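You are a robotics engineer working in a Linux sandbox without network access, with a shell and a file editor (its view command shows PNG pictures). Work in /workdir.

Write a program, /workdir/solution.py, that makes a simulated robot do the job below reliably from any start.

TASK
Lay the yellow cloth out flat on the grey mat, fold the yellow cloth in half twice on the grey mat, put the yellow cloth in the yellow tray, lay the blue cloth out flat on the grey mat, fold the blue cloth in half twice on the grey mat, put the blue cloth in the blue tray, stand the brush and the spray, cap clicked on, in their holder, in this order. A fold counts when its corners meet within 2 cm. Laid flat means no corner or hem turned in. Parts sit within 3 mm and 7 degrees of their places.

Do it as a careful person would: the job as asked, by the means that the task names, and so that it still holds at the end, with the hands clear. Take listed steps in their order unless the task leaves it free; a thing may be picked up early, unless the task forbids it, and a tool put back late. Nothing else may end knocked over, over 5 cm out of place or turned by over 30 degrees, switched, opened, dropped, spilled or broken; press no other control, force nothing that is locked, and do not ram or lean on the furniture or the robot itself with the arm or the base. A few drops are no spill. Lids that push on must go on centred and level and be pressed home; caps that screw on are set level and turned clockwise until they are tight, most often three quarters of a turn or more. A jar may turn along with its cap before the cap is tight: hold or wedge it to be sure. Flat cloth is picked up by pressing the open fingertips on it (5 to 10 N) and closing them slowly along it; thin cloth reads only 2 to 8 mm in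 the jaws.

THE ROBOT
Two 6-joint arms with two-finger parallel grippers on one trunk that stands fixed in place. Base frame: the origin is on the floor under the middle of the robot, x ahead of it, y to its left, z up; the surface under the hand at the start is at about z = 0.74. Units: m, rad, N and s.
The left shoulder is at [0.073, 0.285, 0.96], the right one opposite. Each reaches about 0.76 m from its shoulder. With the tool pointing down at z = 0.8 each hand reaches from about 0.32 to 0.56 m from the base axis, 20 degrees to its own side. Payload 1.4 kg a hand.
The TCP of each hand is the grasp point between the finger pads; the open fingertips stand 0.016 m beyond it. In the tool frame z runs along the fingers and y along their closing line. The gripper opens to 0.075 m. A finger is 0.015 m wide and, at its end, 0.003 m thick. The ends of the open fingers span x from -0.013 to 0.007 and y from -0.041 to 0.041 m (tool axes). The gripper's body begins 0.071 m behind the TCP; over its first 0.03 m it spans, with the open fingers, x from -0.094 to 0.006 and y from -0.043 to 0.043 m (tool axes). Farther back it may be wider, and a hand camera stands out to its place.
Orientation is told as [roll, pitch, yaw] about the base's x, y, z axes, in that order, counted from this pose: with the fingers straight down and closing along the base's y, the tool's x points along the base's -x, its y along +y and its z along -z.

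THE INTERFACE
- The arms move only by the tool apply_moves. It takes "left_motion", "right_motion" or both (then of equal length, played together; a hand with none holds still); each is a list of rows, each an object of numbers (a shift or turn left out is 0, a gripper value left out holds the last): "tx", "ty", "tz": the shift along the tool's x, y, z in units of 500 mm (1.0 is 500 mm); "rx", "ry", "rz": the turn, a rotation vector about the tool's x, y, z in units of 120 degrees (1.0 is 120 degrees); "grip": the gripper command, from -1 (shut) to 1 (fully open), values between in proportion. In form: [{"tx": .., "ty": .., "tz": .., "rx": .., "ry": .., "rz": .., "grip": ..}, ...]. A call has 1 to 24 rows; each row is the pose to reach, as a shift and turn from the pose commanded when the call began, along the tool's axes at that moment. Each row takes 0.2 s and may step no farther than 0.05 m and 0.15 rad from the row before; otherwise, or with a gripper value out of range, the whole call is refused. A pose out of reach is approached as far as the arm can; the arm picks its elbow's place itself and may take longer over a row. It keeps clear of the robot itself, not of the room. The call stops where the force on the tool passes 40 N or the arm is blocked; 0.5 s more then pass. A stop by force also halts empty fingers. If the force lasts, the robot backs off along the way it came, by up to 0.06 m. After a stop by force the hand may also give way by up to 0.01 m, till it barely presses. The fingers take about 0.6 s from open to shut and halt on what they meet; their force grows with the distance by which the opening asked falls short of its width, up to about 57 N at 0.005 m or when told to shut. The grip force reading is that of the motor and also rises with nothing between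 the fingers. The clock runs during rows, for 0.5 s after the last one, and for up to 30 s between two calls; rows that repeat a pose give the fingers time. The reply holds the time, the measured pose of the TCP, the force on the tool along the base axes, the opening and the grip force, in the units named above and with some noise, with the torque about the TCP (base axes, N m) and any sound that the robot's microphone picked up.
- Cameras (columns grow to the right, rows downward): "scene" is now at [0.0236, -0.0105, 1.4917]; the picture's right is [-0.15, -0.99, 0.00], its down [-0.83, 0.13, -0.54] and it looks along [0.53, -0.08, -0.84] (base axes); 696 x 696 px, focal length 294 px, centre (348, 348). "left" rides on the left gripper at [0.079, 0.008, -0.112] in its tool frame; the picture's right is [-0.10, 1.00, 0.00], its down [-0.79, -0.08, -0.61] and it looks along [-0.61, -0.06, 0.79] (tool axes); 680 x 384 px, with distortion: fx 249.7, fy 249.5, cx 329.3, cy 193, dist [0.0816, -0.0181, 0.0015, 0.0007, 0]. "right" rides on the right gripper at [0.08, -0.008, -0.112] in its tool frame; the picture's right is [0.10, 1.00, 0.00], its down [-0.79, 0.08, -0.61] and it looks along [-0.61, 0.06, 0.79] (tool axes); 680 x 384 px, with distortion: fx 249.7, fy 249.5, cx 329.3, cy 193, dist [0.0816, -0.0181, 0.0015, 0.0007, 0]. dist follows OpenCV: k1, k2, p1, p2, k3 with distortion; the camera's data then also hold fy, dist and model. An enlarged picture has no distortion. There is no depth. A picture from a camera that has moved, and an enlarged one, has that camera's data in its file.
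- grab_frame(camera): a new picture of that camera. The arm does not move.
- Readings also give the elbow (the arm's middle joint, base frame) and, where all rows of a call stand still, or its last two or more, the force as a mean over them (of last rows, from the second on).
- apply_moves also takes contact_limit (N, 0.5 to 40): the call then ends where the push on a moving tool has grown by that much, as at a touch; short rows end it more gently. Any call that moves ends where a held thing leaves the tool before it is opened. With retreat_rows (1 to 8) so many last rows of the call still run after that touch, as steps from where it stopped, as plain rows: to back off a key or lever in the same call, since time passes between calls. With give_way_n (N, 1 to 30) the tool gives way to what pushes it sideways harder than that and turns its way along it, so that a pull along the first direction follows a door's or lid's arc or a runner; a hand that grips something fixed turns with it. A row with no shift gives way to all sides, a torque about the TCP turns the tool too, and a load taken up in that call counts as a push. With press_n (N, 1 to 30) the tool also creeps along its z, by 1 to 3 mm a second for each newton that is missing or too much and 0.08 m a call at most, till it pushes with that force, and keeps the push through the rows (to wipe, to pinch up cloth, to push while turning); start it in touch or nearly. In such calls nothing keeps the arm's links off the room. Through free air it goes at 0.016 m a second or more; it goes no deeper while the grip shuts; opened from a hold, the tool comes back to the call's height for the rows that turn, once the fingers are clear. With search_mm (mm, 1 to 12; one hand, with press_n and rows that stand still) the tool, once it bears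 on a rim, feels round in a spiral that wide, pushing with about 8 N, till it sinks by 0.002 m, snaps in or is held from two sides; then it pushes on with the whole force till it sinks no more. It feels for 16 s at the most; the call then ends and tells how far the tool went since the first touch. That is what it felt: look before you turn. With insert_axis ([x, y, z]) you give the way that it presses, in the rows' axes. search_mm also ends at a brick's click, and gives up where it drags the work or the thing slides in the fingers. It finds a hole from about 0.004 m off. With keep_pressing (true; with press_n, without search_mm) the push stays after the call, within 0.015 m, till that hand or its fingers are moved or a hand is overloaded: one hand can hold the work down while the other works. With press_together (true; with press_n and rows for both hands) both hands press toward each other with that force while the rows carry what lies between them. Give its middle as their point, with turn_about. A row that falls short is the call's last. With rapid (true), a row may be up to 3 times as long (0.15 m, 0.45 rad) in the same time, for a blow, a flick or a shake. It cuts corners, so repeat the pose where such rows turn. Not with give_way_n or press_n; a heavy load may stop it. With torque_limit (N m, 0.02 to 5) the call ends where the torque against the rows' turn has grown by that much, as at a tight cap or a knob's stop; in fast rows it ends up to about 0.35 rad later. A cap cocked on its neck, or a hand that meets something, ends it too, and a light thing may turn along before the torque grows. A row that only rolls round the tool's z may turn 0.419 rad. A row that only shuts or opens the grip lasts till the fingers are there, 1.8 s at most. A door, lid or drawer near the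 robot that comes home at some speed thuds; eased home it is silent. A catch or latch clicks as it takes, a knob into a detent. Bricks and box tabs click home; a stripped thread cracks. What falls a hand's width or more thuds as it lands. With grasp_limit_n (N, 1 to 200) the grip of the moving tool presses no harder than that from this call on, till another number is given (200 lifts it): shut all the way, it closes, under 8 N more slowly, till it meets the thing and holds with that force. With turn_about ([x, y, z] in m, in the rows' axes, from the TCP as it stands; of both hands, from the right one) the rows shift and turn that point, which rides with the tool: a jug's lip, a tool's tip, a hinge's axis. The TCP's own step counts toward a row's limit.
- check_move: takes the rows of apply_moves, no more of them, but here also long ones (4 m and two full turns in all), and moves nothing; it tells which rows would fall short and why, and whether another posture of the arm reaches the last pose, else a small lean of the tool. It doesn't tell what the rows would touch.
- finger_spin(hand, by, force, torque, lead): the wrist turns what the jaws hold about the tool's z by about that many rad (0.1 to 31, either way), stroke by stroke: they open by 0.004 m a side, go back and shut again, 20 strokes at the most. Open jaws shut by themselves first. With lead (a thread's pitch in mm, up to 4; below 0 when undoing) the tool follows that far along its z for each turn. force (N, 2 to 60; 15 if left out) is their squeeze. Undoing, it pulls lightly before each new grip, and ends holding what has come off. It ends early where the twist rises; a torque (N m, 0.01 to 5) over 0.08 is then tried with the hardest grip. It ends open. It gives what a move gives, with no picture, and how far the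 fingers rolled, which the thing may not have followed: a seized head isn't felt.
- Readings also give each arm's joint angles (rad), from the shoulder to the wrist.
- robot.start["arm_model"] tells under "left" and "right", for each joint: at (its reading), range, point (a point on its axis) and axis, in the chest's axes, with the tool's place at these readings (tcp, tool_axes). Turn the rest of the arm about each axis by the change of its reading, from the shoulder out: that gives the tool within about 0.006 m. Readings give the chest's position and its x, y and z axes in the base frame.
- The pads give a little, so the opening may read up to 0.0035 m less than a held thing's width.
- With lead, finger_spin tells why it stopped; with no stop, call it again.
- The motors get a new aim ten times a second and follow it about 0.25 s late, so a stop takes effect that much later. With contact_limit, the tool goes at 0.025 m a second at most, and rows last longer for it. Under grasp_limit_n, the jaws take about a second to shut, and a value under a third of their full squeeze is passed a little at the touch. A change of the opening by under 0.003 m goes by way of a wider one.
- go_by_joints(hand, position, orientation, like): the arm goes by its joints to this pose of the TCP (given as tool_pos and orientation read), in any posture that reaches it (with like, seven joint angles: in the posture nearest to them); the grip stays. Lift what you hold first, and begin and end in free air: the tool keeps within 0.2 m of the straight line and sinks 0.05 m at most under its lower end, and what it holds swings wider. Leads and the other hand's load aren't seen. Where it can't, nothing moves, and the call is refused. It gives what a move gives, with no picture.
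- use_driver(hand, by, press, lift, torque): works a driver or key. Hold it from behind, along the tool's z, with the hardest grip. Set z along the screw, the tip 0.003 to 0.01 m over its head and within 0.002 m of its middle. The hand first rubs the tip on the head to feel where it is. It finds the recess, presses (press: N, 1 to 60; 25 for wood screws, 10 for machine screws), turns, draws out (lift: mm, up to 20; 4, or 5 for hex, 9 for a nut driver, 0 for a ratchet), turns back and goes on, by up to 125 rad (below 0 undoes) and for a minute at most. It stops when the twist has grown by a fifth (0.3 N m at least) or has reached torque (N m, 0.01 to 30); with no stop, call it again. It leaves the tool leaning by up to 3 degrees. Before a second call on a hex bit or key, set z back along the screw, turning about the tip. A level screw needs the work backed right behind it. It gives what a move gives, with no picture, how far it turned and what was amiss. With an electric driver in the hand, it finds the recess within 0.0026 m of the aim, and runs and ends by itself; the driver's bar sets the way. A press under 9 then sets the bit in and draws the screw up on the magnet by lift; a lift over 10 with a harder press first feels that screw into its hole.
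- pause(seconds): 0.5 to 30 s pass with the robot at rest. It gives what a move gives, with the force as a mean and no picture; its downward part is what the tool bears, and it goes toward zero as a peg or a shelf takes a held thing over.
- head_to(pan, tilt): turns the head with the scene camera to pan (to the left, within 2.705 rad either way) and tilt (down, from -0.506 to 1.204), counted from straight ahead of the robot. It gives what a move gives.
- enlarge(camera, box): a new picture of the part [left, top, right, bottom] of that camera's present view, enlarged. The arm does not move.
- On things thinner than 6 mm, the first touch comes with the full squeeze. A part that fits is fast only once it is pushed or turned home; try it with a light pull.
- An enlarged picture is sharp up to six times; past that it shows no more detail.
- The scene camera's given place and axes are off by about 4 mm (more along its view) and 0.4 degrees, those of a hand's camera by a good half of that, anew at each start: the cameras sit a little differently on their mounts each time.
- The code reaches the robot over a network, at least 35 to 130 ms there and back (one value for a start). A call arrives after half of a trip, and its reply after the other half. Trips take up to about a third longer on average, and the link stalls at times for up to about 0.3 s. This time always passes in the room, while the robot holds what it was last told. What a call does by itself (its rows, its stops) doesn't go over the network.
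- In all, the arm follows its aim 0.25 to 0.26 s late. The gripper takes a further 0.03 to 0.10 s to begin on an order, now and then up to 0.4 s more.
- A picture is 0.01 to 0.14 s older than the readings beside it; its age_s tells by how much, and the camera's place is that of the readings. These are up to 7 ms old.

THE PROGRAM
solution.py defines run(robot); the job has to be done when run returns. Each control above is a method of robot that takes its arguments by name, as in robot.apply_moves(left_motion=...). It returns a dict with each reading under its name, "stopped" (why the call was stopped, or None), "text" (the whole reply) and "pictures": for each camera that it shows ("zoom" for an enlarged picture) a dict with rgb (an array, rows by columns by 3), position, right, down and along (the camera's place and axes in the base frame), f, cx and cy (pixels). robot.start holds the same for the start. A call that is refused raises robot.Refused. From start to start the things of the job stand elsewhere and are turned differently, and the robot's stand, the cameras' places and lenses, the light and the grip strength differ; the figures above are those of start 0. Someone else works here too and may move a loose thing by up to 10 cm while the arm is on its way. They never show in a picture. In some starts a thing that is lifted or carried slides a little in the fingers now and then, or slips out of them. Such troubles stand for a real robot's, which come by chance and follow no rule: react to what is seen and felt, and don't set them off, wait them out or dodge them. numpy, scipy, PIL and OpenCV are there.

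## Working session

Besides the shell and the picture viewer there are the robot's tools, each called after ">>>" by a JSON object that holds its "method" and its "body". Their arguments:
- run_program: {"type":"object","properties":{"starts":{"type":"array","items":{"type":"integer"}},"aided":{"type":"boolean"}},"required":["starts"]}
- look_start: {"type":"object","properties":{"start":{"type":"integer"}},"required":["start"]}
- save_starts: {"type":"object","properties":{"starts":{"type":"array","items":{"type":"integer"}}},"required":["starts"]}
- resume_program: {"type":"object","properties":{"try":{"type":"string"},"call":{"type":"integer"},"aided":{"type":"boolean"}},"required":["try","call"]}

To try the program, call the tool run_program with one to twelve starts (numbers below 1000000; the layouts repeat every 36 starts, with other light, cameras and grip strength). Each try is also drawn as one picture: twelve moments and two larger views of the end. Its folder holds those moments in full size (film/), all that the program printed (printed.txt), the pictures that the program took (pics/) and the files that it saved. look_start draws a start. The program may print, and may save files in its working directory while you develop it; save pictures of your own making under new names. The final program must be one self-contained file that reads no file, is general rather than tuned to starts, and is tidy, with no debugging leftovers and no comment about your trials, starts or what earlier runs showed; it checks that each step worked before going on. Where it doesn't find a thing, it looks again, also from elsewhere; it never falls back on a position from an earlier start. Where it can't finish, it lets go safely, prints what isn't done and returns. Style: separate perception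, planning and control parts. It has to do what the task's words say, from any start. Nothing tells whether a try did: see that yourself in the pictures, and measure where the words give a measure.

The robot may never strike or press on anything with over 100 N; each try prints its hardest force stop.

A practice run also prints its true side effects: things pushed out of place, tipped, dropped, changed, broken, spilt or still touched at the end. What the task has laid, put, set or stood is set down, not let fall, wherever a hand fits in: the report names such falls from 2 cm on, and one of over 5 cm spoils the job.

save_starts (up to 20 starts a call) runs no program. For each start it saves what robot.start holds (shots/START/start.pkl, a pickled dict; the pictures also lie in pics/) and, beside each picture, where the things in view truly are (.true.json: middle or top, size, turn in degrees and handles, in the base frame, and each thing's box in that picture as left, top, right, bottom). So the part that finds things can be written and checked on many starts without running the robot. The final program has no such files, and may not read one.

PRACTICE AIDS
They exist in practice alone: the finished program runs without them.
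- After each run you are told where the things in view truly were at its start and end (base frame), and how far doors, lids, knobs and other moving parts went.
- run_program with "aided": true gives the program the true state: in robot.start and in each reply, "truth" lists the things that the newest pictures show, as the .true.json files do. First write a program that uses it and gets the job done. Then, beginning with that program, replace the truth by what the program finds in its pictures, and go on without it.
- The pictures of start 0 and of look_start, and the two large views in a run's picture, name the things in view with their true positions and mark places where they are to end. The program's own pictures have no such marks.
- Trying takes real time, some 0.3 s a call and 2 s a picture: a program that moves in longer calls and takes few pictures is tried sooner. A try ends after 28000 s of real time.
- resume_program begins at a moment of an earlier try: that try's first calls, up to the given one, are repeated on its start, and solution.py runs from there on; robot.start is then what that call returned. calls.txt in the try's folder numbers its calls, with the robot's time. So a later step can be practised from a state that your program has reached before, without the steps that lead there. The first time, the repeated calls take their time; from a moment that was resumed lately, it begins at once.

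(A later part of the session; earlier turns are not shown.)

View /tmp/b.png

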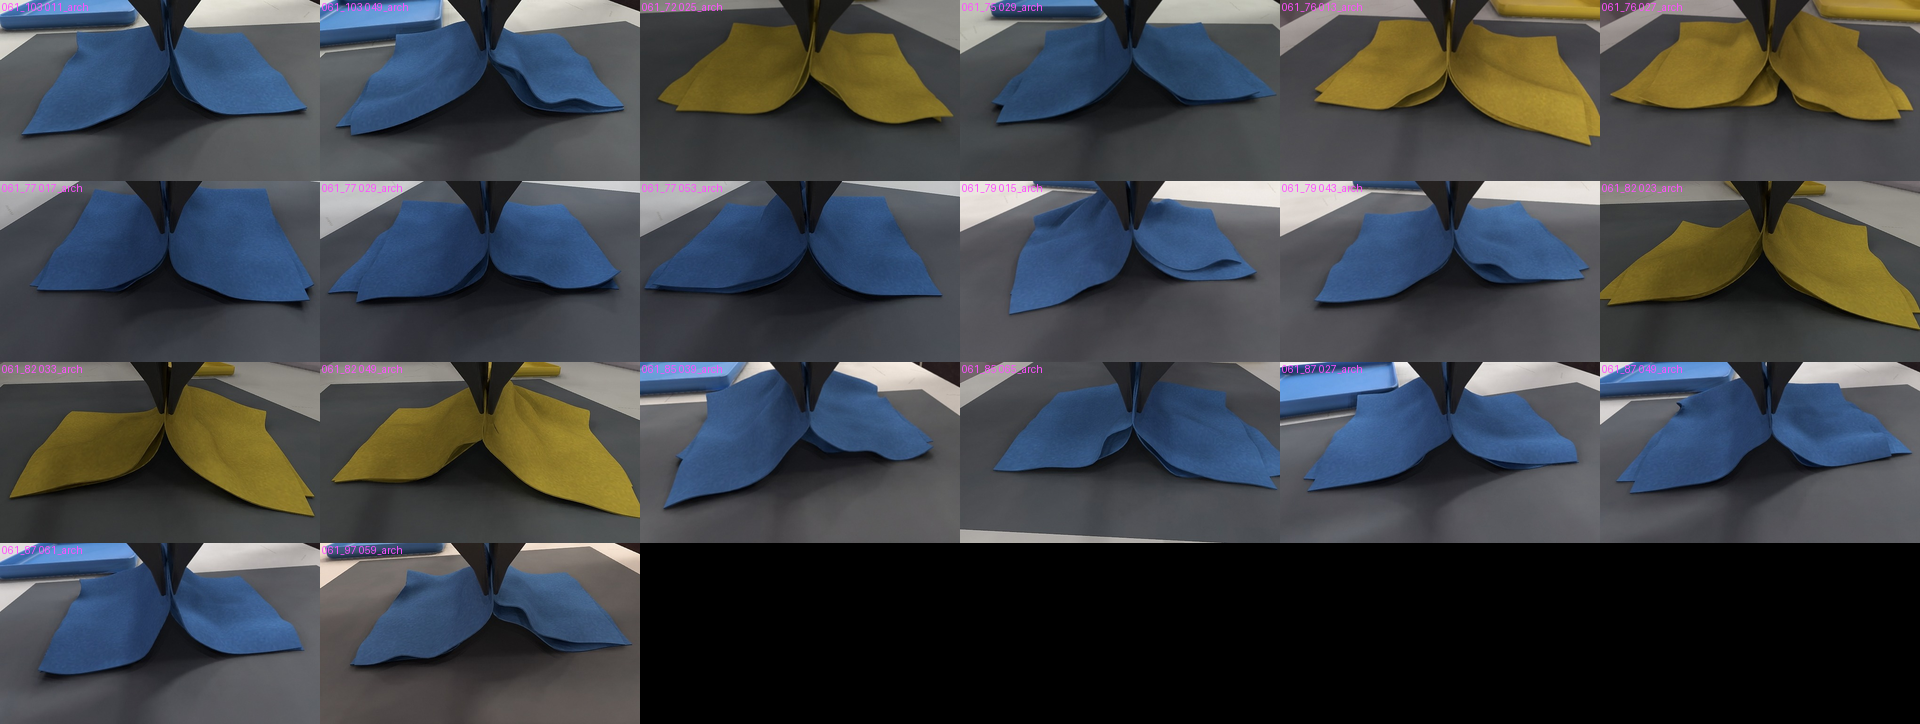

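View /tmp/a.png

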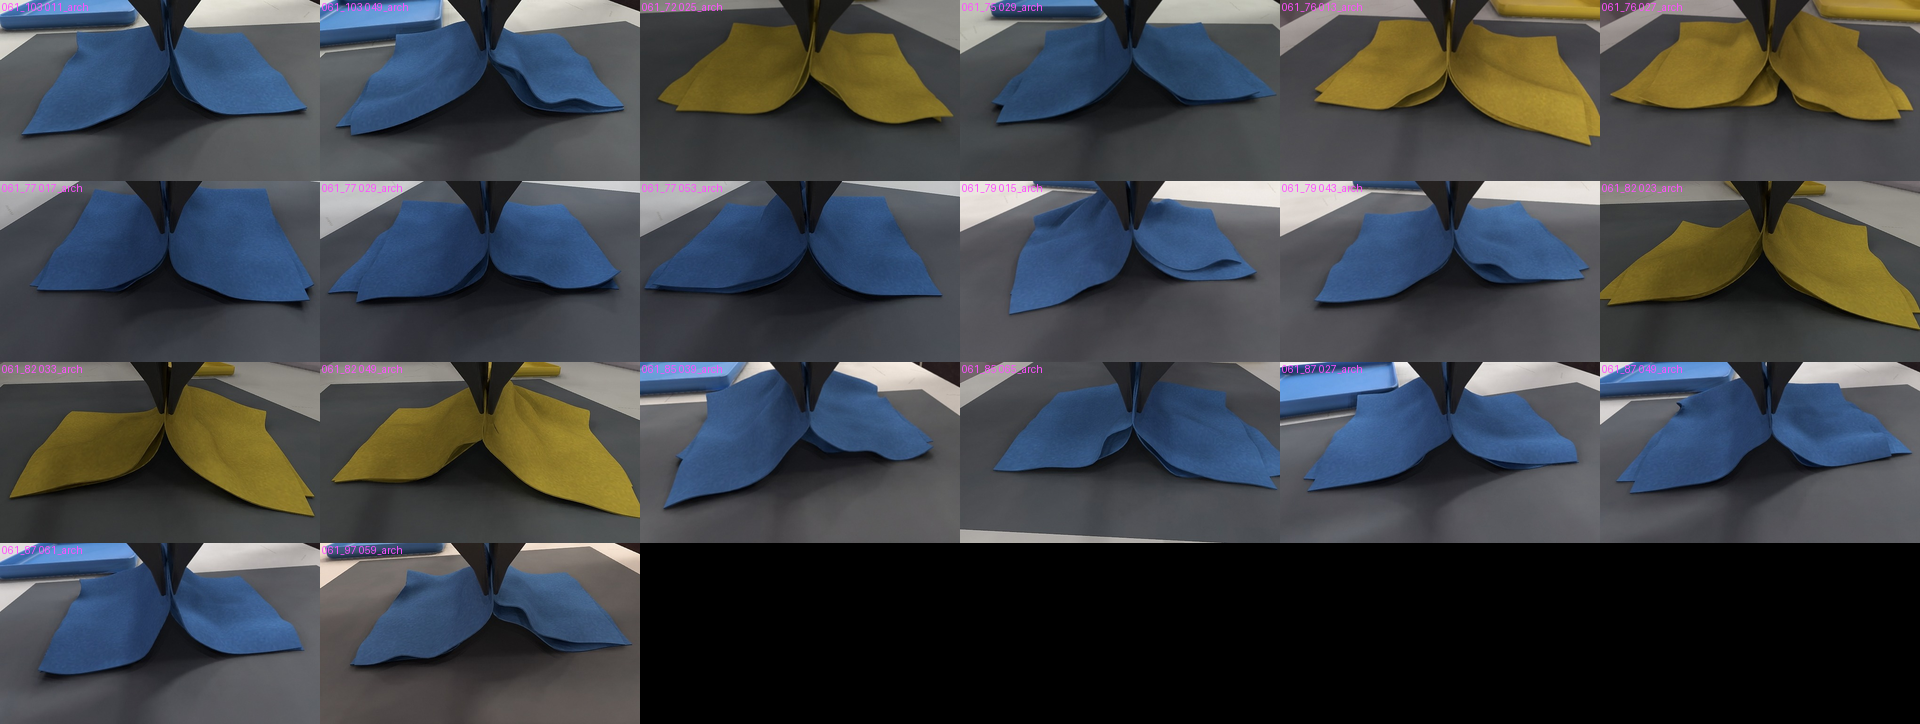

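```bash
cd /workdir; ls; wc -l src/*.py; ls runs | tail -15
```

```text
build.py
cal
dev
kin0.py
pics
runs
shots
solution.py
src
src_bak1
src_bak2
src_bak3
src_bak4
src_bak5
src_bak6
src_bak7
src_bak8
src_bak9
start0
tbl.py
    26 src/00_head.py
   264 src/10_geometry.py
   167 src/20_calib.py
   333 src/30_cloth.py
   248 src/35_items.py
   215 src/40_plan.py
   408 src/45_clothplan.py
   151 src/47_itemplan.py
   293 src/50_control.py
    49 src/60_setup.py
   201 src/70_clothhands.py
   134 src/75_itemhand.py
   277 src/80_clothjob.py
   127 src/85_itemjob.py
    37 src/90_job.py
  2930 total
058_start12
059_start12
060_start9
061_start103
061_start72
061_start74
061_start75
061_start76
061_start77
061_start79
061_start82
061_start85
061_start87
061_start97
061_start99
```

```bash
cd /workdir; cat src/00_head.py src/45_clothplan.py
```

```text
"""Fold two cloths into their trays, then stand the brush and the capped spray in their holder.

Parts: geometry and models, perception, planning, control, and the job itself.
Lengths are in metres, in a frame in which the mat lies level at TABLE.
"""
import itertools
import re
from collections import Counter
from dataclasses import dataclass, replace

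import cv2
import numpy as np
from scipy import ndimage
from scipy.optimize import least_squares
from scipy.spatial.transform import Rotation

HANDS = ("left", "right")
SIDE = {"left": 1.0, "right": -1.0}
TABLE = 0.74
MAT_HALF = 0.17
UP = np.array([0.0, 0.0, 1.0])


class Failed(Exception):
    """A step did not work and has no further remedy."""

# ----------------------------------------------------------------------------
# Planning: spreading, folding and stowing a cloth
# ----------------------------------------------------------------------------

HEM_INSET = 0.009  # of the outer fingertip from both hems at a corner
SKIM_INSET = 0.028  # of a pinch from the outline, where the lower layers are to be left lying
HANGING = CLOTH_SIDE - HEM_INSET - PINCH_OPENING  # the length of the cloth below the hands
TAUT = 0.012  # how much farther apart than the hem is long the soft arms are told to go
DRAG_HEIGHT, UNHOOK_HEIGHT, STOW_HEIGHT = 0.055, 0.125, 0.05
UNHOOK_GAP = 0.042  # a pinch nearer to a tray draws the cloth tight round its rim
WIPE_HEIGHT = 0.0045  # of the wiping finger at the end of its stroke
STOW_ROLL = 0.03  # lowers the finger that slides along the mat
STOW_BEND = 0.27  # of the way into the tray from its diagonal, by which the trailing cloth lags
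FOLD_INSET = 0.014  # of a fold's pinch from the edge
SECOND_INSETS = (0.015, 0.022)  # the same at the spine and at the hems of the once-folded cloth
FOLD_ANGLES = np.radians([60, 70, 80, 120, 110, 100, 50, 90])  # at which the first fold is laid down, the best first
RAMPS = (1.0, 0.55)  # shares of the full run-up for a shallow touchdown


@dataclass
class Carry:
    """A pinch by one or both hands, and the way they then go."""
    pinches: dict
    way: list  # poses per hand, step by step
    onward: np.ndarray  # the direction in which the cloth is laid down


@dataclass
class Grasp:
    """Two places by which to hang a cloth, whose bulk lies left of the line from the first to the second."""
    places: np.ndarray
    ways: np.ndarray  # the direction of the held edge from each place
    opening: float
    gap: float  # between the hands
    widest: float  # the gap up to which they feel for the cloth to come taut


@dataclass
class Hang(Carry):
    """A carry with the cloth taut between the hands; its way down is planned once the gap between them is known."""
    grasp: Grasp
    yaws: dict
    end: np.ndarray  # where the middle between the hands ends
    ramp: float  # how much of the run-up for a shallow touchdown there is room for
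    flipped: bool  # whether the cloth is laid on its other face

    def stations(self, gap):
        """The way down: the tail meets the table at a shallow angle, so that it is drawn out and not tucked under."""
        steps = [(HANGING + 0.03 + 0.06 * self.ramp, HANGING + 0.035), (HANGING + 0.02 + 0.055 * self.ramp, HANGING + 0.006),
                 (HANGING + 0.005 * self.ramp, HANGING - 0.022), (0.075, 0.06)]
        return [(self.end - self.onward * short, height, gap, 0.0) for short, height in steps]


@dataclass
class Slide:
    """Shut fingertips that press on the cloth and shift it."""
    pinches: dict
    shifts: dict


def pair_way(room, stations, yaws, leans):
    """Both hands' poses along stations of (middle, height, gap, turn), or None."""
    way = []
    for middle, height, gap, turn in stations:
        points = {hand: at(middle + SIDE[hand] * gap / 2 * along(np.pi / 2 + turn), height) for hand in HANDS}
        holds = pair_of_holds(room, points, {hand: yaws[hand] + turn for hand in HANDS},
                              {hand: leans[hand] * along(yaws[hand] + turn) for hand in HANDS})
        if holds is None:
            return None
        way.append({hand: hold.pose() for hand, hold in holds.items()})
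    halfway = ({hand: a[hand].towards(b[hand], 0.5) for hand in HANDS} for a, b in zip(way, way[1:]))
    return way if all(map(room.apart, halfway)) else None


def rising(start, end, count=3):
    """Stations from one to the other that gain their height and their gap early."""
    return [tuple(a + (min(1.0, 1.5 * share) if k in (1, 2) else share) * (b - a) for k, (a, b) in enumerate(zip(start, end)))
            for share in np.linspace(0, 1, count + 1)]


def station_of(pinches, height):
    left, right = (pinches[hand].place for hand in HANDS)
    return (left + right) / 2, height, norm(left - right), wrap(heading(left - right) - np.pi / 2)


def flat_places(mat):
    """Where a flat cloth is best laid: on the mat, or else near it."""
    y = np.clip(0.0, mat.middle[1] - 0.012, mat.middle[1] + 0.012)
    return [np.array([mat.middle[0] + x, y]) for x in (-0.005, -0.02, 0.012, -0.035, 0.03, 0.055, -0.06, 0.08)]


def hem_grasp(hem):
    inward = np.array([left_of(hem.ways[0]), -left_of(hem.ways[1])])
    gap = min(CLOTH_SIDE, hem.length + 0.04) - 2 * HEM_INSET
    return Grasp(hem.ends + HEM_INSET * hem.ways + (HEM_INSET + PINCH_OPENING / 2) * inward, hem.ways, PINCH_OPENING, gap, gap)


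def skim_grasps(cloth, held):
    """Grasps of the top layer alone, the best first: wide, far off the cloth's middle, and not at the edge last held."""
    options = []
    for a, b in itertools.permutations(cloth.core(SKIM_INSET), 2):
        way, gap = unit(b - a), min(norm(b - a), 0.2)
        offset = left_of(way) @ (cloth.middle - a)
        if gap > 0.085 and offset > -0.005:
            grasp = Grasp((a + b) / 2 + np.outer([-gap / 2, gap / 2], way), np.array([way, -way]), SKIM_OPENING, gap + TAUT, 0.26)
            options.append((gap + 2 * offset - 0.05 * np.clip(-held @ left_of(way), 0.0, 1.0) ** 4, grasp))
    return sorted(options, key=lambda option: -option[0])


def hanging_pinches(room, cloth, grasp, way):
    """Pinches for laying the held edge away from the robot (way 1) or toward it (-1), with cost and yaws; or None."""
    places, ways = (dict(zip(HANDS, pair[::-int(way)])) for pair in (grasp.places, grasp.ways))
    if abs(wrap(heading(places["left"] - places["right"]) - np.pi / 2)) > 1.75:
        return None
    options = {}
    for hand in HANDS:
        best = heading(ways[hand])
        options[hand] = pinch_options(room, hand, cloth, places[hand], best + np.add.outer([0, np.pi], [-0.5, -0.25, 0, 0.25, 0.5]).ravel(),
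                                      lambda yaw: 8 * wrap(yaw - best, np.pi) ** 2 + 1.7 * (np.cos(yaw - best) < 0), grasp.opening)
    pair = pair_of_pinches(room, options)
    return pair and (*pair, {hand: wrap(pair[1][hand].yaw - heading(ways[hand]) - SIDE[hand] * np.pi / 2) for hand in HANDS})


def spreading(room, hand, inner, yaw, onward):
    """Ways to open the jaws on the table while the inner finger stays at this place."""
    anchor = -np.sign(left_of(along(yaw)) @ onward)
    end = inner - anchor * PINCH_OPENING / 2 * left_of(along(yaw))
    rows = leaning_pinches(room, hand, [inner - 0.035 * onward, end], yaw, anchor=anchor)
    return [row[-1] for row in rows if abs(row[-1].yaw - yaw) < 1e-6]


def plain_way_down(room, hang, gap):
    """The way down, with this gap, to where the jaws just open; or None."""
    return pair_way(room, hang.stations(gap) + [(hang.end, 0.012, gap, 0.0)], hang.yaws, dict.fromkeys(HANDS, 0.1))


def plan_laying(room, hang, gap):
    """The way down with this gap between the hands, and the pinches (if any) that are undone at its end; or None."""
    if hang.flipped:
        way = plain_way_down(room, hang, gap)
        return way and (way, {})
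    spreads = [spreading(room, hand, hang.end + [0, SIDE[hand] * gap / 2], hang.yaws[hand], hang.onward) for hand in HANDS]
    spread = next((dict(zip(HANDS, pair)) for pair in itertools.product(*spreads)
                   if room.apart({hand: pinch.pose(0, 0) for hand, pinch in zip(HANDS, pair)})), None)
    way = spread and pair_way(room, hang.stations(gap), hang.yaws, {hand: spread[hand].lean for hand in HANDS})
    return way and (way, spread)


def plan_hang(room, cloth, grasp, flipped=False):
    """Lift the cloth by this grasp and lay it down on the mat. Returns the cost and the plan, or None."""
    plans = []
    for way in (1.0, -1.0):
        pair = hanging_pinches(room, cloth, grasp, -way if flipped else way)
        for ramp, (rank, target) in itertools.product(RAMPS, enumerate(flat_places(room.mat))) if pair else ():
            cost, pinches, yaws = pair
            onward, start = np.array([way, 0.0]), station_of(pinches, 0.04)
            hang = Hang(pinches, [], onward, grasp, yaws, target + onward * (HANGING - CLOTH_SIDE / 2), ramp, flipped)
            laying = plan_laying(room, hang, grasp.gap)
            hang.way = laying and pair_way(room, rising(start, hang.stations(grasp.gap + TAUT)[0]), yaws,
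                                           {hand: laying[1][hand].lean if laying[1] else 0.1 for hand in HANDS})
            if hang.way:
                plans.append((cost + 0.1 * rank + 2 * (1 - ramp) + 0.3 * abs(start[3]), hang))
                break
    return min(plans, key=lambda plan: plan[0], default=None)


def one_handed(room, hand, pinch, route, onward):
    """The carry along a route of (place, height, turn), or None."""
    holds = [reachable_hold(room, hand, at(place, height), pinch.yaw + turn) for place, height, turn in route]
    if all(holds) and all(room.way_in({hand: pose}) is not None for pose in (pinch.pose(0.04), holds[-1].pose())):
        return Carry({hand: pinch}, [{hand: hold.pose()} for hold in holds], onward)
    return None


def plan_drag(room, hand, cloth, corner, end):
    """Draw the cloth by a corner to this place; or None."""
    onward, best = unit(end - corner.place), heading(corner.inward) + np.pi / 2
    turn = wrap(heading(onward) - heading(-corner.inward))
    options = pinch_options(room, hand, cloth, corner.place,
                            [best + more + half for more in (-0.6, -0.3, 0, 0.3, 0.6) for half in (0, np.pi)],
                            lambda yaw: 2 * wrap(yaw - best, np.pi) ** 2, NARROW_OPENING)
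    plans = (one_handed(room, hand, pinch, [(pinch.place, DRAG_HEIGHT, 0.0), (end - 0.02 * onward, DRAG_HEIGHT, turn), (end, 0.012, turn)], onward)
             for _, pinch in options[:8])
    return next(filter(None, plans), None)


def plan_unhook(room, cloth, tray):
    """Lift the cloth's top layer straight up off the rim of a tray that it lies on, and draw it onto the mat; or None."""
    side, rim = np.sign(tray.middle[1] - room.mat.middle[1]), contact(cloth, tray)
    hand, places = "left" if side > 0 else "right", cloth.places(0.02)
    places = places[abs(tray.offset(places)).max(1) > TRAY_HALF + UNHOOK_GAP]
    if not len(places):
        return None
    place = places[np.linalg.norm(places - rim, axis=1).argmin()]
    for turn, beyond in itertools.product((0.0, 0.5, -0.5, 1.0, -1.0), (0.08, 0.04, 0.0, -0.05)):
        end = room.mat.place([-0.01, -side * beyond])
        onward, clear = unit(end - place), place + 0.04 * unit(place - rim) + 0.04 * unit(end - place)
        route = [((place + rim) / 2, 0.045, 0.0), (rim, 0.075, 0.0), (rim, UNHOOK_HEIGHT, 0.0), (clear, UNHOOK_HEIGHT, 0.0),
                 (clear + 0.11 * onward, DRAG_HEIGHT, 0.0), (end - 0.02 * onward, DRAG_HEIGHT, 0.0), (end, 0.02, 0.0)]
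        for pinch, in leaning_pinches(room, hand, [place], azimuth(room, hand, place) + turn, opening=SKIM_OPENING)[:2]:
            plan = one_handed(room, hand, pinch, route, onward)
            if plan:
                return plan
    return None


def sweeps(cloth, end, things):
    """Whether the cloth would be drawn over one of these places on its way."""
    hull = cv2.convexHull(np.vstack([cloth.outline[::5], end]).astype(np.float32))
    return any(cv2.pointPolygonTest(hull, (float(x), float(y)), True) > -0.008 for x, y in things)


def plan_opening_drag(room, cloth, things, shunned):
    """The drag onto the mat that is likeliest to open the cloth, rather not by a corner at the shunned places; or None."""
    options = []
    for corner in cloth.corners:
        merit = 0.5 * corner.quality + 0.2 * (2.2 - corner.angle) - sum(norm(corner.place - place) < 0.04 for place in shunned)
        for offset in itertools.product(np.arange(-0.12, 0.13, 0.04), repeat=2):
            end = room.mat.place(offset)
            way = unit(end - corner.place)
            if norm(end - corner.place) > 0.08 and corner.angle < 2.3:
                cost = 6 * norm(end - 0.17 * way - room.mat.middle) - unit(corner.place - cloth.middle) @ way - merit
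                options.append((cost + sweeps(cloth, end, things), corner, end))
    tried = []
    for _, corner, end in sorted(options, key=lambda option: option[0]):
        for hand in sorted(HANDS, key=lambda hand: -SIDE[hand] * (corner.place[1] + end[1] / 2)):
            base = room.arms[hand].base[:2]
            if max(norm(end - base), norm(corner.place - base) - 0.04) < 0.6 and tried.count((corner.index, hand)) < 4:
                tried.append((corner.index, hand))
                plan = plan_drag(room, hand, cloth, corner, end)
                if plan:
                    return plan
    return None


def plan_slide(room, spots, shifts):
    """Both hands' fingertips on these two spots, to go on by these shifts; or None."""
    plans = []
    for order in ((0, 1), (1, 0)):
        if spots[order[0]][1] < spots[order[1]][1] - 0.06:
            continue
        options = {hand: [] for hand in HANDS}
        for (hand, k), turn in itertools.product(zip(HANDS, order), (0, -0.5, 0.5, -1.0, 1.0)):
            yaw = azimuth(room, hand, spots[k]) + turn
            place = spots[k] + 0.004 * along(yaw)
            options[hand] += [(2 * (pinch.lean - 0.15) ** 2 + 0.2 * abs(turn), pinch) for pinch, _ in
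                              leaning_pinches(room, hand, [place, place + shifts[k]], yaw, opening=0.0) if pinch.lean > 0.05]
        pair = pair_of_pinches(room, {hand: sorted(found, key=lambda option: option[0]) for hand, found in options.items()})
        moves = {hand: shifts[k] for hand, k in zip(HANDS, order)}
        if pair and room.apart({hand: pinch.pose().moved(np.r_[moves[hand], 0.0]) for hand, pinch in pair[1].items()}):
            plans.append((pair[0], Slide(pair[1], moves)))
    return min(plans, key=lambda plan: plan[0])[1] if plans else None


def spot_within(cloth, start, way):
    """The first place from start along this way that has room for a fingertip on the cloth."""
    places = start + np.outer(np.arange(-0.01, 0.09, 0.001), way)
    return places[(cloth.grid.look_up(cloth.depth, places) > 0.008).argmax()]


def plan_stretch(room, cloth, quad):
    """Pin one end of the shortest side and pull at the other, nearer to the pleat, to draw that out; or None."""
    k = int(quad.lengths.argmin())
    a, b, beyond_b, beyond_a = np.roll(quad.corners, -k, 0)
    if cloth.pleat_share(a, b) > 0.5:
        a, b, beyond_a, beyond_b = b, a, beyond_b, beyond_a
    for pulled, pinned in ((0.05, 0.05), (0.05, 0.25), (0.25, 0.25), (0.25, 0.5), (0.5, 0.5), (0.05, 0.6), (0.25, 0.9)):
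        start, opposite, pin = a + pulled * (beyond_a - a), b + pulled * (beyond_b - b), b + pinned * (beyond_b - b)
        way, missing = unit(start - opposite), CLOTH_SIDE - norm(start - opposite)
        for back in (0.0, 0.06) if missing > 0.003 else ():
            spots = [spot_within(cloth, start, -way), spot_within(cloth, pin + (0.012 + back) * way, way)]
            plan = plan_slide(room, spots, [(missing + 0.006) * way, np.zeros(2)])
            if plan:
                return plan
    return None


def plan_corner_pull(room, cloth, quad, k):
    """Pin the cloth and pull a rumpled corner out along the diagonal; or None."""
    start, way = quad.corners[k], quad.inward(k)
    pull = -(min(quad.corner_gaps[k], 0.03) + 0.006) * way
    plans = (plan_slide(room, [spot_within(cloth, start, way), start + far * turned(way, angle)], [pull, np.zeros(2)])
             for far, angle in ((0.25, 0.0), (0.18, 0.0), (0.2, 0.45), (0.2, -0.45)))
    return next(filter(None, plans), None)


def plan_corner_wipe(room, cloth, quad, k):
    """A pinch to open along the diagonal, one finger pinning the cloth and the other wiping a turned-up tip out; or None."""
    inset = max(PINCH_OPENING, 2 * quad.corner_gaps[k] + 0.02)
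    options, opening = [], min(inset, 0.07)
    for hand, half, turn in itertools.product(HANDS, (1, -1), (0.0, 0.35, -0.35)):
        way = turned(quad.inward(k), turn)
        pinned = quad.corners[k] + inset * way
        rows = leaning_pinches(room, hand, [pinned, pinned - opening / 2 * way], heading(way) - half * np.pi / 2,
                               opening=opening, anchor=half, roll=-half * WIPE_HEIGHT / opening)
        options += [(abs(wrap(pinch.yaw - azimuth(room, hand, pinned))) + 2 * abs(pinch.lean - 0.1) + 4 * abs(turn), hand, pinch)
                    for _, pinch in rows]
    plans = ({hand: pinch} for _, hand, pinch in sorted(options, key=lambda option: option[0])[:6]
             if room.way_in({hand: pinch.pose(0.04, 0.0)}) is not None)
    return next(plans, None)


def skew_of(quad, mat):
    return wrap(heading(quad.midpoints[0] - quad.midpoints[2]) - mat.yaw, np.pi / 2)


def plan_shift(room, cloth, quad):
    """Draw the spread cloth toward the mat's middle, and square with it, by the two corners that lead; or None."""
    way = flat_places(room.mat)[0] - quad.middle
    k = quad.facing(way)
    ends = [(quad.corners[j], quad.inward(j)) for j in (k, (k + 1) % 4)]
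    for share, inset in itertools.product((1.0, 0.5), (0.0, 0.2)):
        shift, turn = share * unit(way) * min(norm(way), 0.09), -share * np.clip(skew_of(quad, room.mat), -0.3, 0.3)
        spots = [spot_within(cloth, corner + inset * (other - corner), inward) for (corner, inward), (other, _) in zip(ends, ends[::-1])]
        plan = plan_slide(room, spots, [quad.middle + shift + turned(spot - quad.middle, turn) - spot for spot in spots])
        if plan:
            return plan
    return None


def fold_pinches(room, ends, insets, opening):
    """Pinches that close across the line between these ends, so far from each; or None."""
    line = unit(ends[1] - ends[0])
    places = sorted([ends[0] + insets[0] * line, ends[1] - insets[1] * line], key=lambda place: -place[1])
    options = {hand: sorted(((2 * (pinch.lean - 0.15) ** 2, pinch) for pinch, in
                             leaning_pinches(room, hand, [place], heading(other - place), opening=opening)),
                            key=lambda option: option[0])
               for hand, place, other in zip(HANDS, places, places[::-1])}
    pair = pair_of_pinches(room, options)
    return pair and pair[1]


def plan_fold(room, pinches, target, onward, ramp):
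    """Lift a cloth double by pinches on its middle line and lay it down with its middle at target; or None."""
    start, pleat = station_of(pinches, 0.03), NARROW_OPENING / 2
    gap, turn = start[2] + 0.003, start[3] + wrap(heading(onward) - start[3], np.pi)
    length = CLOTH_SIDE / 2 - pleat
    end = target + onward * (length - CLOTH_SIDE / 4)
    steps = [(length + 0.11 * ramp, length + 0.02), (length + 0.015 + 0.05 * ramp, length + 0.003), (length + 0.02, length - 0.015),
             (length / 2 + 0.03, length / 2), (0.055, 0.03), (0.016, 0.026), (0.0, 0.009),
             (-0.004, 0.013), (-pleat - 0.008, 0.014)]  # the open jaws topple the pleat, clear of the upper layer
    stations = [(end - onward * short, height, gap, turn) for short, height in steps]
    yaws, leans = ({hand: value(pinch) for hand, pinch in pinches.items()}
                   for value in (lambda pinch: pinch.yaw - start[3], lambda pinch: pinch.lean))
    way = (pair_way(room, stations[:1], yaws, leans) and pair_way(room, stations[-1:], yaws, leans)
           and pair_way(room, rising((start[0], length + 0.025, gap, start[3]), stations[0], 2) + stations[1:], yaws, leans))
    return way and Carry(pinches, [{hand: pinch.pose(0.03) for hand, pinch in pinches.items()}] + way, onward)


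def fold_places(mat, onward, length):
    """Places on the mat for the middle of a folded cloth, so long, whose fold leads onward; the best in reach first."""
    free = MAT_HALF - 0.012 - CLOTH_SIDE * abs(onward) / 4 - length * abs(onward[::-1]) / 2
    places = [mat.place(free * share) for share in itertools.product((-1, -0.5, 0, 0.5, 1), repeat=2)]
    return sorted(places, key=lambda place: norm(place - [0.42, 0.0]))


def plan_first_fold(room, cloth, quad, side):
    """Fold the flat cloth and lay it turned so that both hands can take it for the second fold; or None."""
    far_left, near_left, near_right, far_right = np.roll(quad.corners, -quad.facing(np.array([0.0, 1.0])), 0)
    ends = cloth.halfway(near_left, far_left), cloth.halfway(near_right, far_right)
    pinches = fold_pinches(room, ends, [FOLD_INSET] * 2, NARROW_OPENING)
    for way, ramp, angle in itertools.product((side, -side), RAMPS, FOLD_ANGLES) if pinches else ():
        onward, places = along(way * angle), []
        for place in fold_places(room.mat, onward, CLOTH_SIDE):
            places += [place] * all(norm(place - other) > 0.017 for other in places)
        for target in places[:5]:
            plan = plan_fold(room, pinches, target, onward, ramp)
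            second = target + np.outer([1, -1], onward) * CLOTH_SIDE / 4
            if plan and all(fold_pinches(room, second + [shift, 0], SECOND_INSETS, GATHER_OPENING) for shift in (0.008, -0.008)):
                return plan
    return None


def plan_second_fold(room, spine, hem, tray):
    """Fold the once-folded cloth across, and lay it so that it can be drawn to the tray by its closed corner; or None."""
    pinches = fold_pinches(room, [spine, hem], SECOND_INSETS, GATHER_OPENING)
    side, closed = np.sign(tray.middle[1] - room.mat.middle[1]), np.sign(spine[1] - hem[1]) * np.pi / 4
    for ramp, angle in itertools.product(RAMPS, side * np.radians([45, 60, 25, 10, -10]) - closed) if pinches else ():
        outward = along(angle + closed)
        places = fold_places(room.mat, along(angle), CLOTH_SIDE / 2)
        for target in sorted(places, key=lambda place: norm(place - room.mat.place([-0.04, 0.05 * side]))):
            plan = plan_fold(room, pinches, target, along(angle), ramp)
            if plan and plan_stow(room, target + (CLOTH_SIDE / 8 ** 0.5 + 0.008) * outward, -outward, tray):
                return plan
    return None


def plan_stow(room, corner, inward, tray):
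    """Gather the folded cloth's closed corner from outside, and draw it over the rim and along the tray's diagonal; or None."""
    hand = "left" if tray.middle[1] > room.mat.middle[1] else "right"
    diagonal = max((unit(turned(c, tray.yaw)) for c in SQUARE), key=lambda way: way @ unit(tray.middle - corner - 0.1 * inward))
    onward = turned(diagonal, STOW_BEND * np.sign(wrap(heading(diagonal) - heading(tray.middle - corner))))
    held, turn = PINCH_OPENING - 0.008, wrap(heading(onward) - heading(-inward))
    end = tray.middle + diagonal * (CLOTH_SIDE / 8 ** 0.5 - held + 0.008)
    yaws = heading(inward) + np.array([1, -1]) * np.pi / 2
    for yaw in sorted(yaws, key=lambda yaw: abs(wrap(yaw - azimuth(room, hand, corner)))):
        anchor = np.sign(left_of(along(yaw)) @ inward)
        place = corner + (held - PINCH_OPENING / 2) * inward + 0.002 * along(yaw)
        for pinch, in leaning_pinches(room, hand, [place], yaw, anchor=anchor, roll=anchor * STOW_ROLL)[:3]:
            start = pinch.pose(0.03, 0.0).tip[:2]
            route = [(start - 0.015 * inward, STOW_HEIGHT, 0.0), (end - 0.17 * onward, STOW_HEIGHT, turn),
                     (end - 0.08 * onward, STOW_HEIGHT, turn), (end - 0.015 * onward, 0.034, turn), (end, TRAY_FLOOR + 0.008, turn)]
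            if (start - route[1][0]) @ onward > 0:
                del route[1]
            plan = one_handed(room, hand, pinch, route, onward)
            if plan:
                return plan
    return None
```

```bash
cd /workdir; cat src/70_clothhands.py
```

```text
# ----------------------------------------------------------------------------
# Control: pinching, carrying and smoothing cloth
# ----------------------------------------------------------------------------

class ClothHands(Hands):
    """Carries out the plans for a cloth. Each ends with the hands parked, and tells whether the cloth was handled."""

    EMPTY = 0.0005  # the most that jaws read which have shut on nothing
    SMOOTHING, PINCHING = 4.0, 7.0  # how hard the fingertips press
    SHUT, GATHER, OPEN = np.linspace(1, 0, 10)[1:], np.linspace(1, 0.3, 12)[1:], np.linspace(0, 1, 9)[1:]
    SWEEP, TOP = 0.014, 0.02
    RIDGE = 0.014  # the height at which the jaws shut on a gathered ridge
    SQUEEZE = 50.0

    def __init__(self, motion, cameras, room, colour, undisturbed):
        super().__init__(motion, cameras, room)
        self.colour, self.undisturbed = colour, undisturbed

    def reach(self, pinches, share=1.0):
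        """Whether the hands have got above these pinches, so far open, with the cloth still lying as it was seen."""
        return self.approach({hand: pinch.pose(0.04, share * pinch.opening) for hand, pinch in pinches.items()},
                             {hand: share * pinch.opening for hand, pinch in pinches.items()}) and self.undisturbed()

    def land(self, poses, force):
        above = {hand: pose.moved(0.008 * UP) for hand, pose in poses.items()}
        self.motion.move(by_hand([above]), speed=0.15)
        self.motion.settle(above, reach=0.002, turn=0.008, tries=2)
        leads = self.motion.press(poses, force)
        DBG(' landed', force, STATE(self.motion, poses), 'miss', [((self.motion.pose(h).tip - p.tip)[:2] * 1e3).round(1).tolist() for h, p in poses.items()])
        return leads

    def pressed_pose(self, hand, pose, lead):
        return self.motion.arms[hand].reading_for(pose).led(lead)

    def stroke(self, pinches, leads, floor, shares):
        """Take the pressed jaws through these shares of their opening. The hand trembles, so that the rows keep their pace."""
        step, rows = shares[1] - shares[0], {hand: [] for hand in pinches}
        for (hand, pinch), (k, share) in itertools.product(pinches.items(), enumerate(shares)):
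            pose = self.pressed_pose(hand, pinch.pose(floor, pinch.opening * np.clip(share + step / 2, 0, 1)), leads[hand])
            shift = 0.001 * (k % 2) * along(pinch.yaw) - np.sign(step) * min(0.007, 0.0035 * (k + 1)) * pinch.drift
            rows[hand].append((pose.moved(np.r_[shift, 0.0]), pinch.opening * share))
        self.motion.play(rows, persist=True, grasp_limit_n=FREE_GRIP)

    def holds(self, hand):
        return self.motion.width(hand) > self.EMPTY

    def squeeze(self, hands):
        """Tighten jaws that have halted on a loose pleat."""
        loose = [hand for hand in hands if self.motion.squeeze(hand) < 0.7 * self.SQUEEZE and self.holds(hand)]
        if loose:
            self.motion.grip(dict.fromkeys(loose, 0.0), grasp_limit_n=self.SQUEEZE)
            DBG(' squeezed', STATE(self.motion, hands))

    def pinch(self, pinches, floor=0.001):
        """Whether each hand has got hold of the cloth. One that has not smooths it out again, and tries harder and wider."""
        missed, leads = pinches, {}
        force = self.SMOOTHING if any(pinch.opening == SKIM_OPENING for pinch in pinches.values()) else self.PINCHING
        for more, least in ((0.0, 0.037), (3.0, NARROW_OPENING), (8.0, NARROW_OPENING)):
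            leads.update(self.land({hand: pinch.pose(floor) for hand, pinch in missed.items()}, force + more))
            SNAP(self, missed, 'landed')
            self.stroke(missed, leads, floor, self.SHUT)
            DBG(' closed', STATE(self.motion, missed))
            self.squeeze(missed)
            SNAP(self, missed, 'closed')
            missed = {hand: replace(pinch, opening=max(pinch.opening, least)) for hand, pinch in missed.items() if not self.holds(hand)}
            if not missed:
                return True
            self.stroke(missed if more < 8.0 else pinches, leads, floor, self.OPEN)
        return False

    def gather(self, pinches):
        """Whether the hands hold all layers: their wide jaws push these up in one ridge, and shut on it above the table."""
        down = {hand: pinch.pose(0.001) for hand, pinch in pinches.items()}
        self.stroke(pinches, self.land(down, self.PINCHING), 0.001, self.GATHER)
        self.carry([{hand: pinch.pose(self.RIDGE) for hand, pinch in pinches.items()}], 0.1)
        self.motion.grip(dict.fromkeys(pinches, 0.0))
        self.squeeze(pinches)
        DBG(' gathered', STATE(self.motion, pinches))
        held = all(map(self.holds, pinches))
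        if not held:
            self.stroke(pinches, self.land(down, self.SMOOTHING), 0.001, self.OPEN)
        return held

    def carry(self, way, speed):
        self.motion.move(by_hand(way), speed=speed, persist=True)
        DBG(' carried', STATE(self.motion, way[0]))

    def gap(self):
        return norm(self.motion.pose("left").tip - self.motion.pose("right").tip)

    def let_go(self, poses, opening):
        self.motion.settle(poses, reach=0.004, turn=0.05, tries=1)
        SNAP(self, poses, 'down')
        self.motion.grip(dict.fromkeys(poses, opening))

    def spread(self, pinches, onward):
        """Set the held hem down, sweeping back so that it points outward, and open the jaws along the table."""
        motion, ahead, back = self.motion, np.r_[onward, 0.0], self.SWEEP + 0.009
        down = {hand: pinch.pose(0.001, 0.0).moved(-back * ahead) for hand, pinch in pinches.items()}
        top = {hand: pose.moved(self.TOP * UP + self.SWEEP * ahead) for hand, pose in down.items()}
        self.carry([{hand: pose.moved(0.006 * UP) for hand, pose in top.items()}], 0.12)
        motion.settle(top, reach=0.003, turn=0.015, tries=2)
        SNAP(self, pinches, 'top')
        low = {hand: pose.moved(0.004 * UP) for hand, pose in down.items()}
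        motion.move({hand: [pose.moved(-0.006 * ahead)] for hand, pose in low.items()}, speed=0.05, persist=True,
                    leads={hand: Pose(motion.lead(hand).p * UP, motion.lead(hand).R) for hand in pinches})
        motion.settle(low, reach=0.005, turn=0.012, tries=1)
        leads = {hand: Pose(lead.p + ahead * (0.005 - lead.p @ ahead), lead.R)
                 for hand, lead in motion.press(down, self.SMOOTHING).items()}
        DBG(' pressed', STATE(motion, pinches))
        SNAP(self, pinches, 'pressed')
        motion.play({hand: [(self.pressed_pose(hand, pinch.pose(0.001, pinch.opening * np.clip((k - 1) / 8, 0, 1)), leads[hand])
                             .moved(-back * ahead * max(0.0, 1 - (k + 1) / 4)), pinch.opening * np.clip((k - 2) / 8, 0, 1))
                            for k in range(11)] for hand, pinch in pinches.items()}, persist=True)
        DBG(' spread', STATE(motion, pinches), [round(1e3 * (p.pose(0.001).tip - motion.pose(h).tip) @ ahead) for h, p in pinches.items()])
        SNAP(self, pinches, 'spread')

    def taut_gap(self, plan):
        """Take the hands apart till the cloth holds them back. Returns the gap between them."""
        gap = plan.grasp.gap
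        while gap < min(plan.grasp.widest, self.gap()) and all(map(self.holds, HANDS)):
            way = plain_way_down(self.room, plan, gap + 3 * TAUT)
            if not way:
                break
            self.carry(way[:1], 0.15)
            gap += 2 * TAUT
        return min(gap + 0.004, self.gap() - 0.002)

    def hang(self, plan):
        held = self.reach(plan.pinches) and self.pinch(plan.pinches)
        if held:
            self.carry(plan.way, 0.18)
            gaps = np.linspace(self.taut_gap(plan), plan.grasp.gap, 3)
            DBG(' gap', gaps.round(3))
            AIR(self)
            way, pinches = next(filter(None, (plan_laying(self.room, plan, gap) for gap in gaps)))
            self.carry(way, 0.16)
            if pinches:
                self.spread(pinches, plan.onward)
            else:
                self.let_go(way[-1], 0.025)
        self.park(plan.pinches, 0.05)
        return held

    def wipe(self, pinches):
        """Set the shut fingertips on the cloth and open them along it."""
        reached = self.reach(pinches, 0.0)
        if reached:
            leads = self.land({hand: pinch.pose(0.001, 0.0) for hand, pinch in pinches.items()}, self.SMOOTHING)
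            SNAP(self, pinches, 'unwiped')
            self.stroke(pinches, leads, 0.001, self.OPEN)
            DBG(' wiped', STATE(self.motion, pinches), [p.place.round(3) for p in pinches.values()])
            SNAP(self, pinches, 'wiped')
        self.park(pinches, 0.05)
        return reached

    def drag(self, plan, speed=0.15, floor=0.001):
        held = self.reach(plan.pinches) and self.pinch(plan.pinches, floor)
        if held:
            self.carry(plan.way, speed)
            self.let_go(plan.way[-1], 0.025)
        self.park(plan.pinches, 0.05)
        return held

    def fold(self, plan, hem_hand=None):
        held = self.reach(plan.pinches) and (self.gather if hem_hand else self.pinch)(plan.pinches)
        if held:
            *down, clear, beyond = plan.way
            if hem_hand: self.carry([{h: p.pose(0.045) for h, p in plan.pinches.items()}], 0.11); ARCH(self, hem_hand); down = down[1:]  #DEV
            self.carry(down, 0.11)
            self.let_go(down[-1], 0.018)
            self.carry([clear], 0.06)
            self.motion.settle(clear, reach=0.003, turn=0.05, tries=1)
            self.carry([beyond], 0.06)
            SNAP(self, plan.pinches, 'free')
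        self.park(plan.pinches, 0.05)
        return held

    def push(self, poses, shifts):
        """Press the fingertips on the cloth at these poses, take them on by these shifts, and lift them."""
        motion, rows, count = self.motion, {}, 4 + int(max(map(norm, shifts.values())) / 0.008)
        self.land(poses, self.SMOOTHING)
        SNAP(self, poses, 'unpushed')
        for hand, pose in poses.items():
            arm, shift, start = motion.arms[hand], np.r_[shifts[hand], 0.0], motion.command[hand]
            end = arm.overcoming(arm.reading_for(pose), arm.reading_for(pose.moved(shift)))
            end = end.led(arm.give(pose, self.SMOOTHING * (0.8 * unit(shift) - 1.5 * UP))) if shift.any() else start
            rows[hand] = [(start.towards(end, min(1.0, (k + 1) / count)), motion.opening[hand]) for k in range(count + 1)]
        motion.play(rows, persist=True)
        DBG(' slid', STATE(motion, poses), [((motion.pose(h).tip - p.tip)[:2] * 1e3).round().tolist() for h, p in poses.items()], [(d * 1e3).round().tolist() for d in shifts.values()])
        SNAP(self, poses, 'pushed')
        motion.move({hand: [motion.pose(hand).moved(0.012 * UP)] for hand in poses}, speed=0.1, persist=True)

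    def slide(self, plan):
        reached = self.reach(plan.pinches)
        if reached:
            self.push({hand: pinch.pose(0.001) for hand, pinch in plan.pinches.items()}, plan.shifts)
        self.park(plan.pinches, 0.04)
        return reached
```

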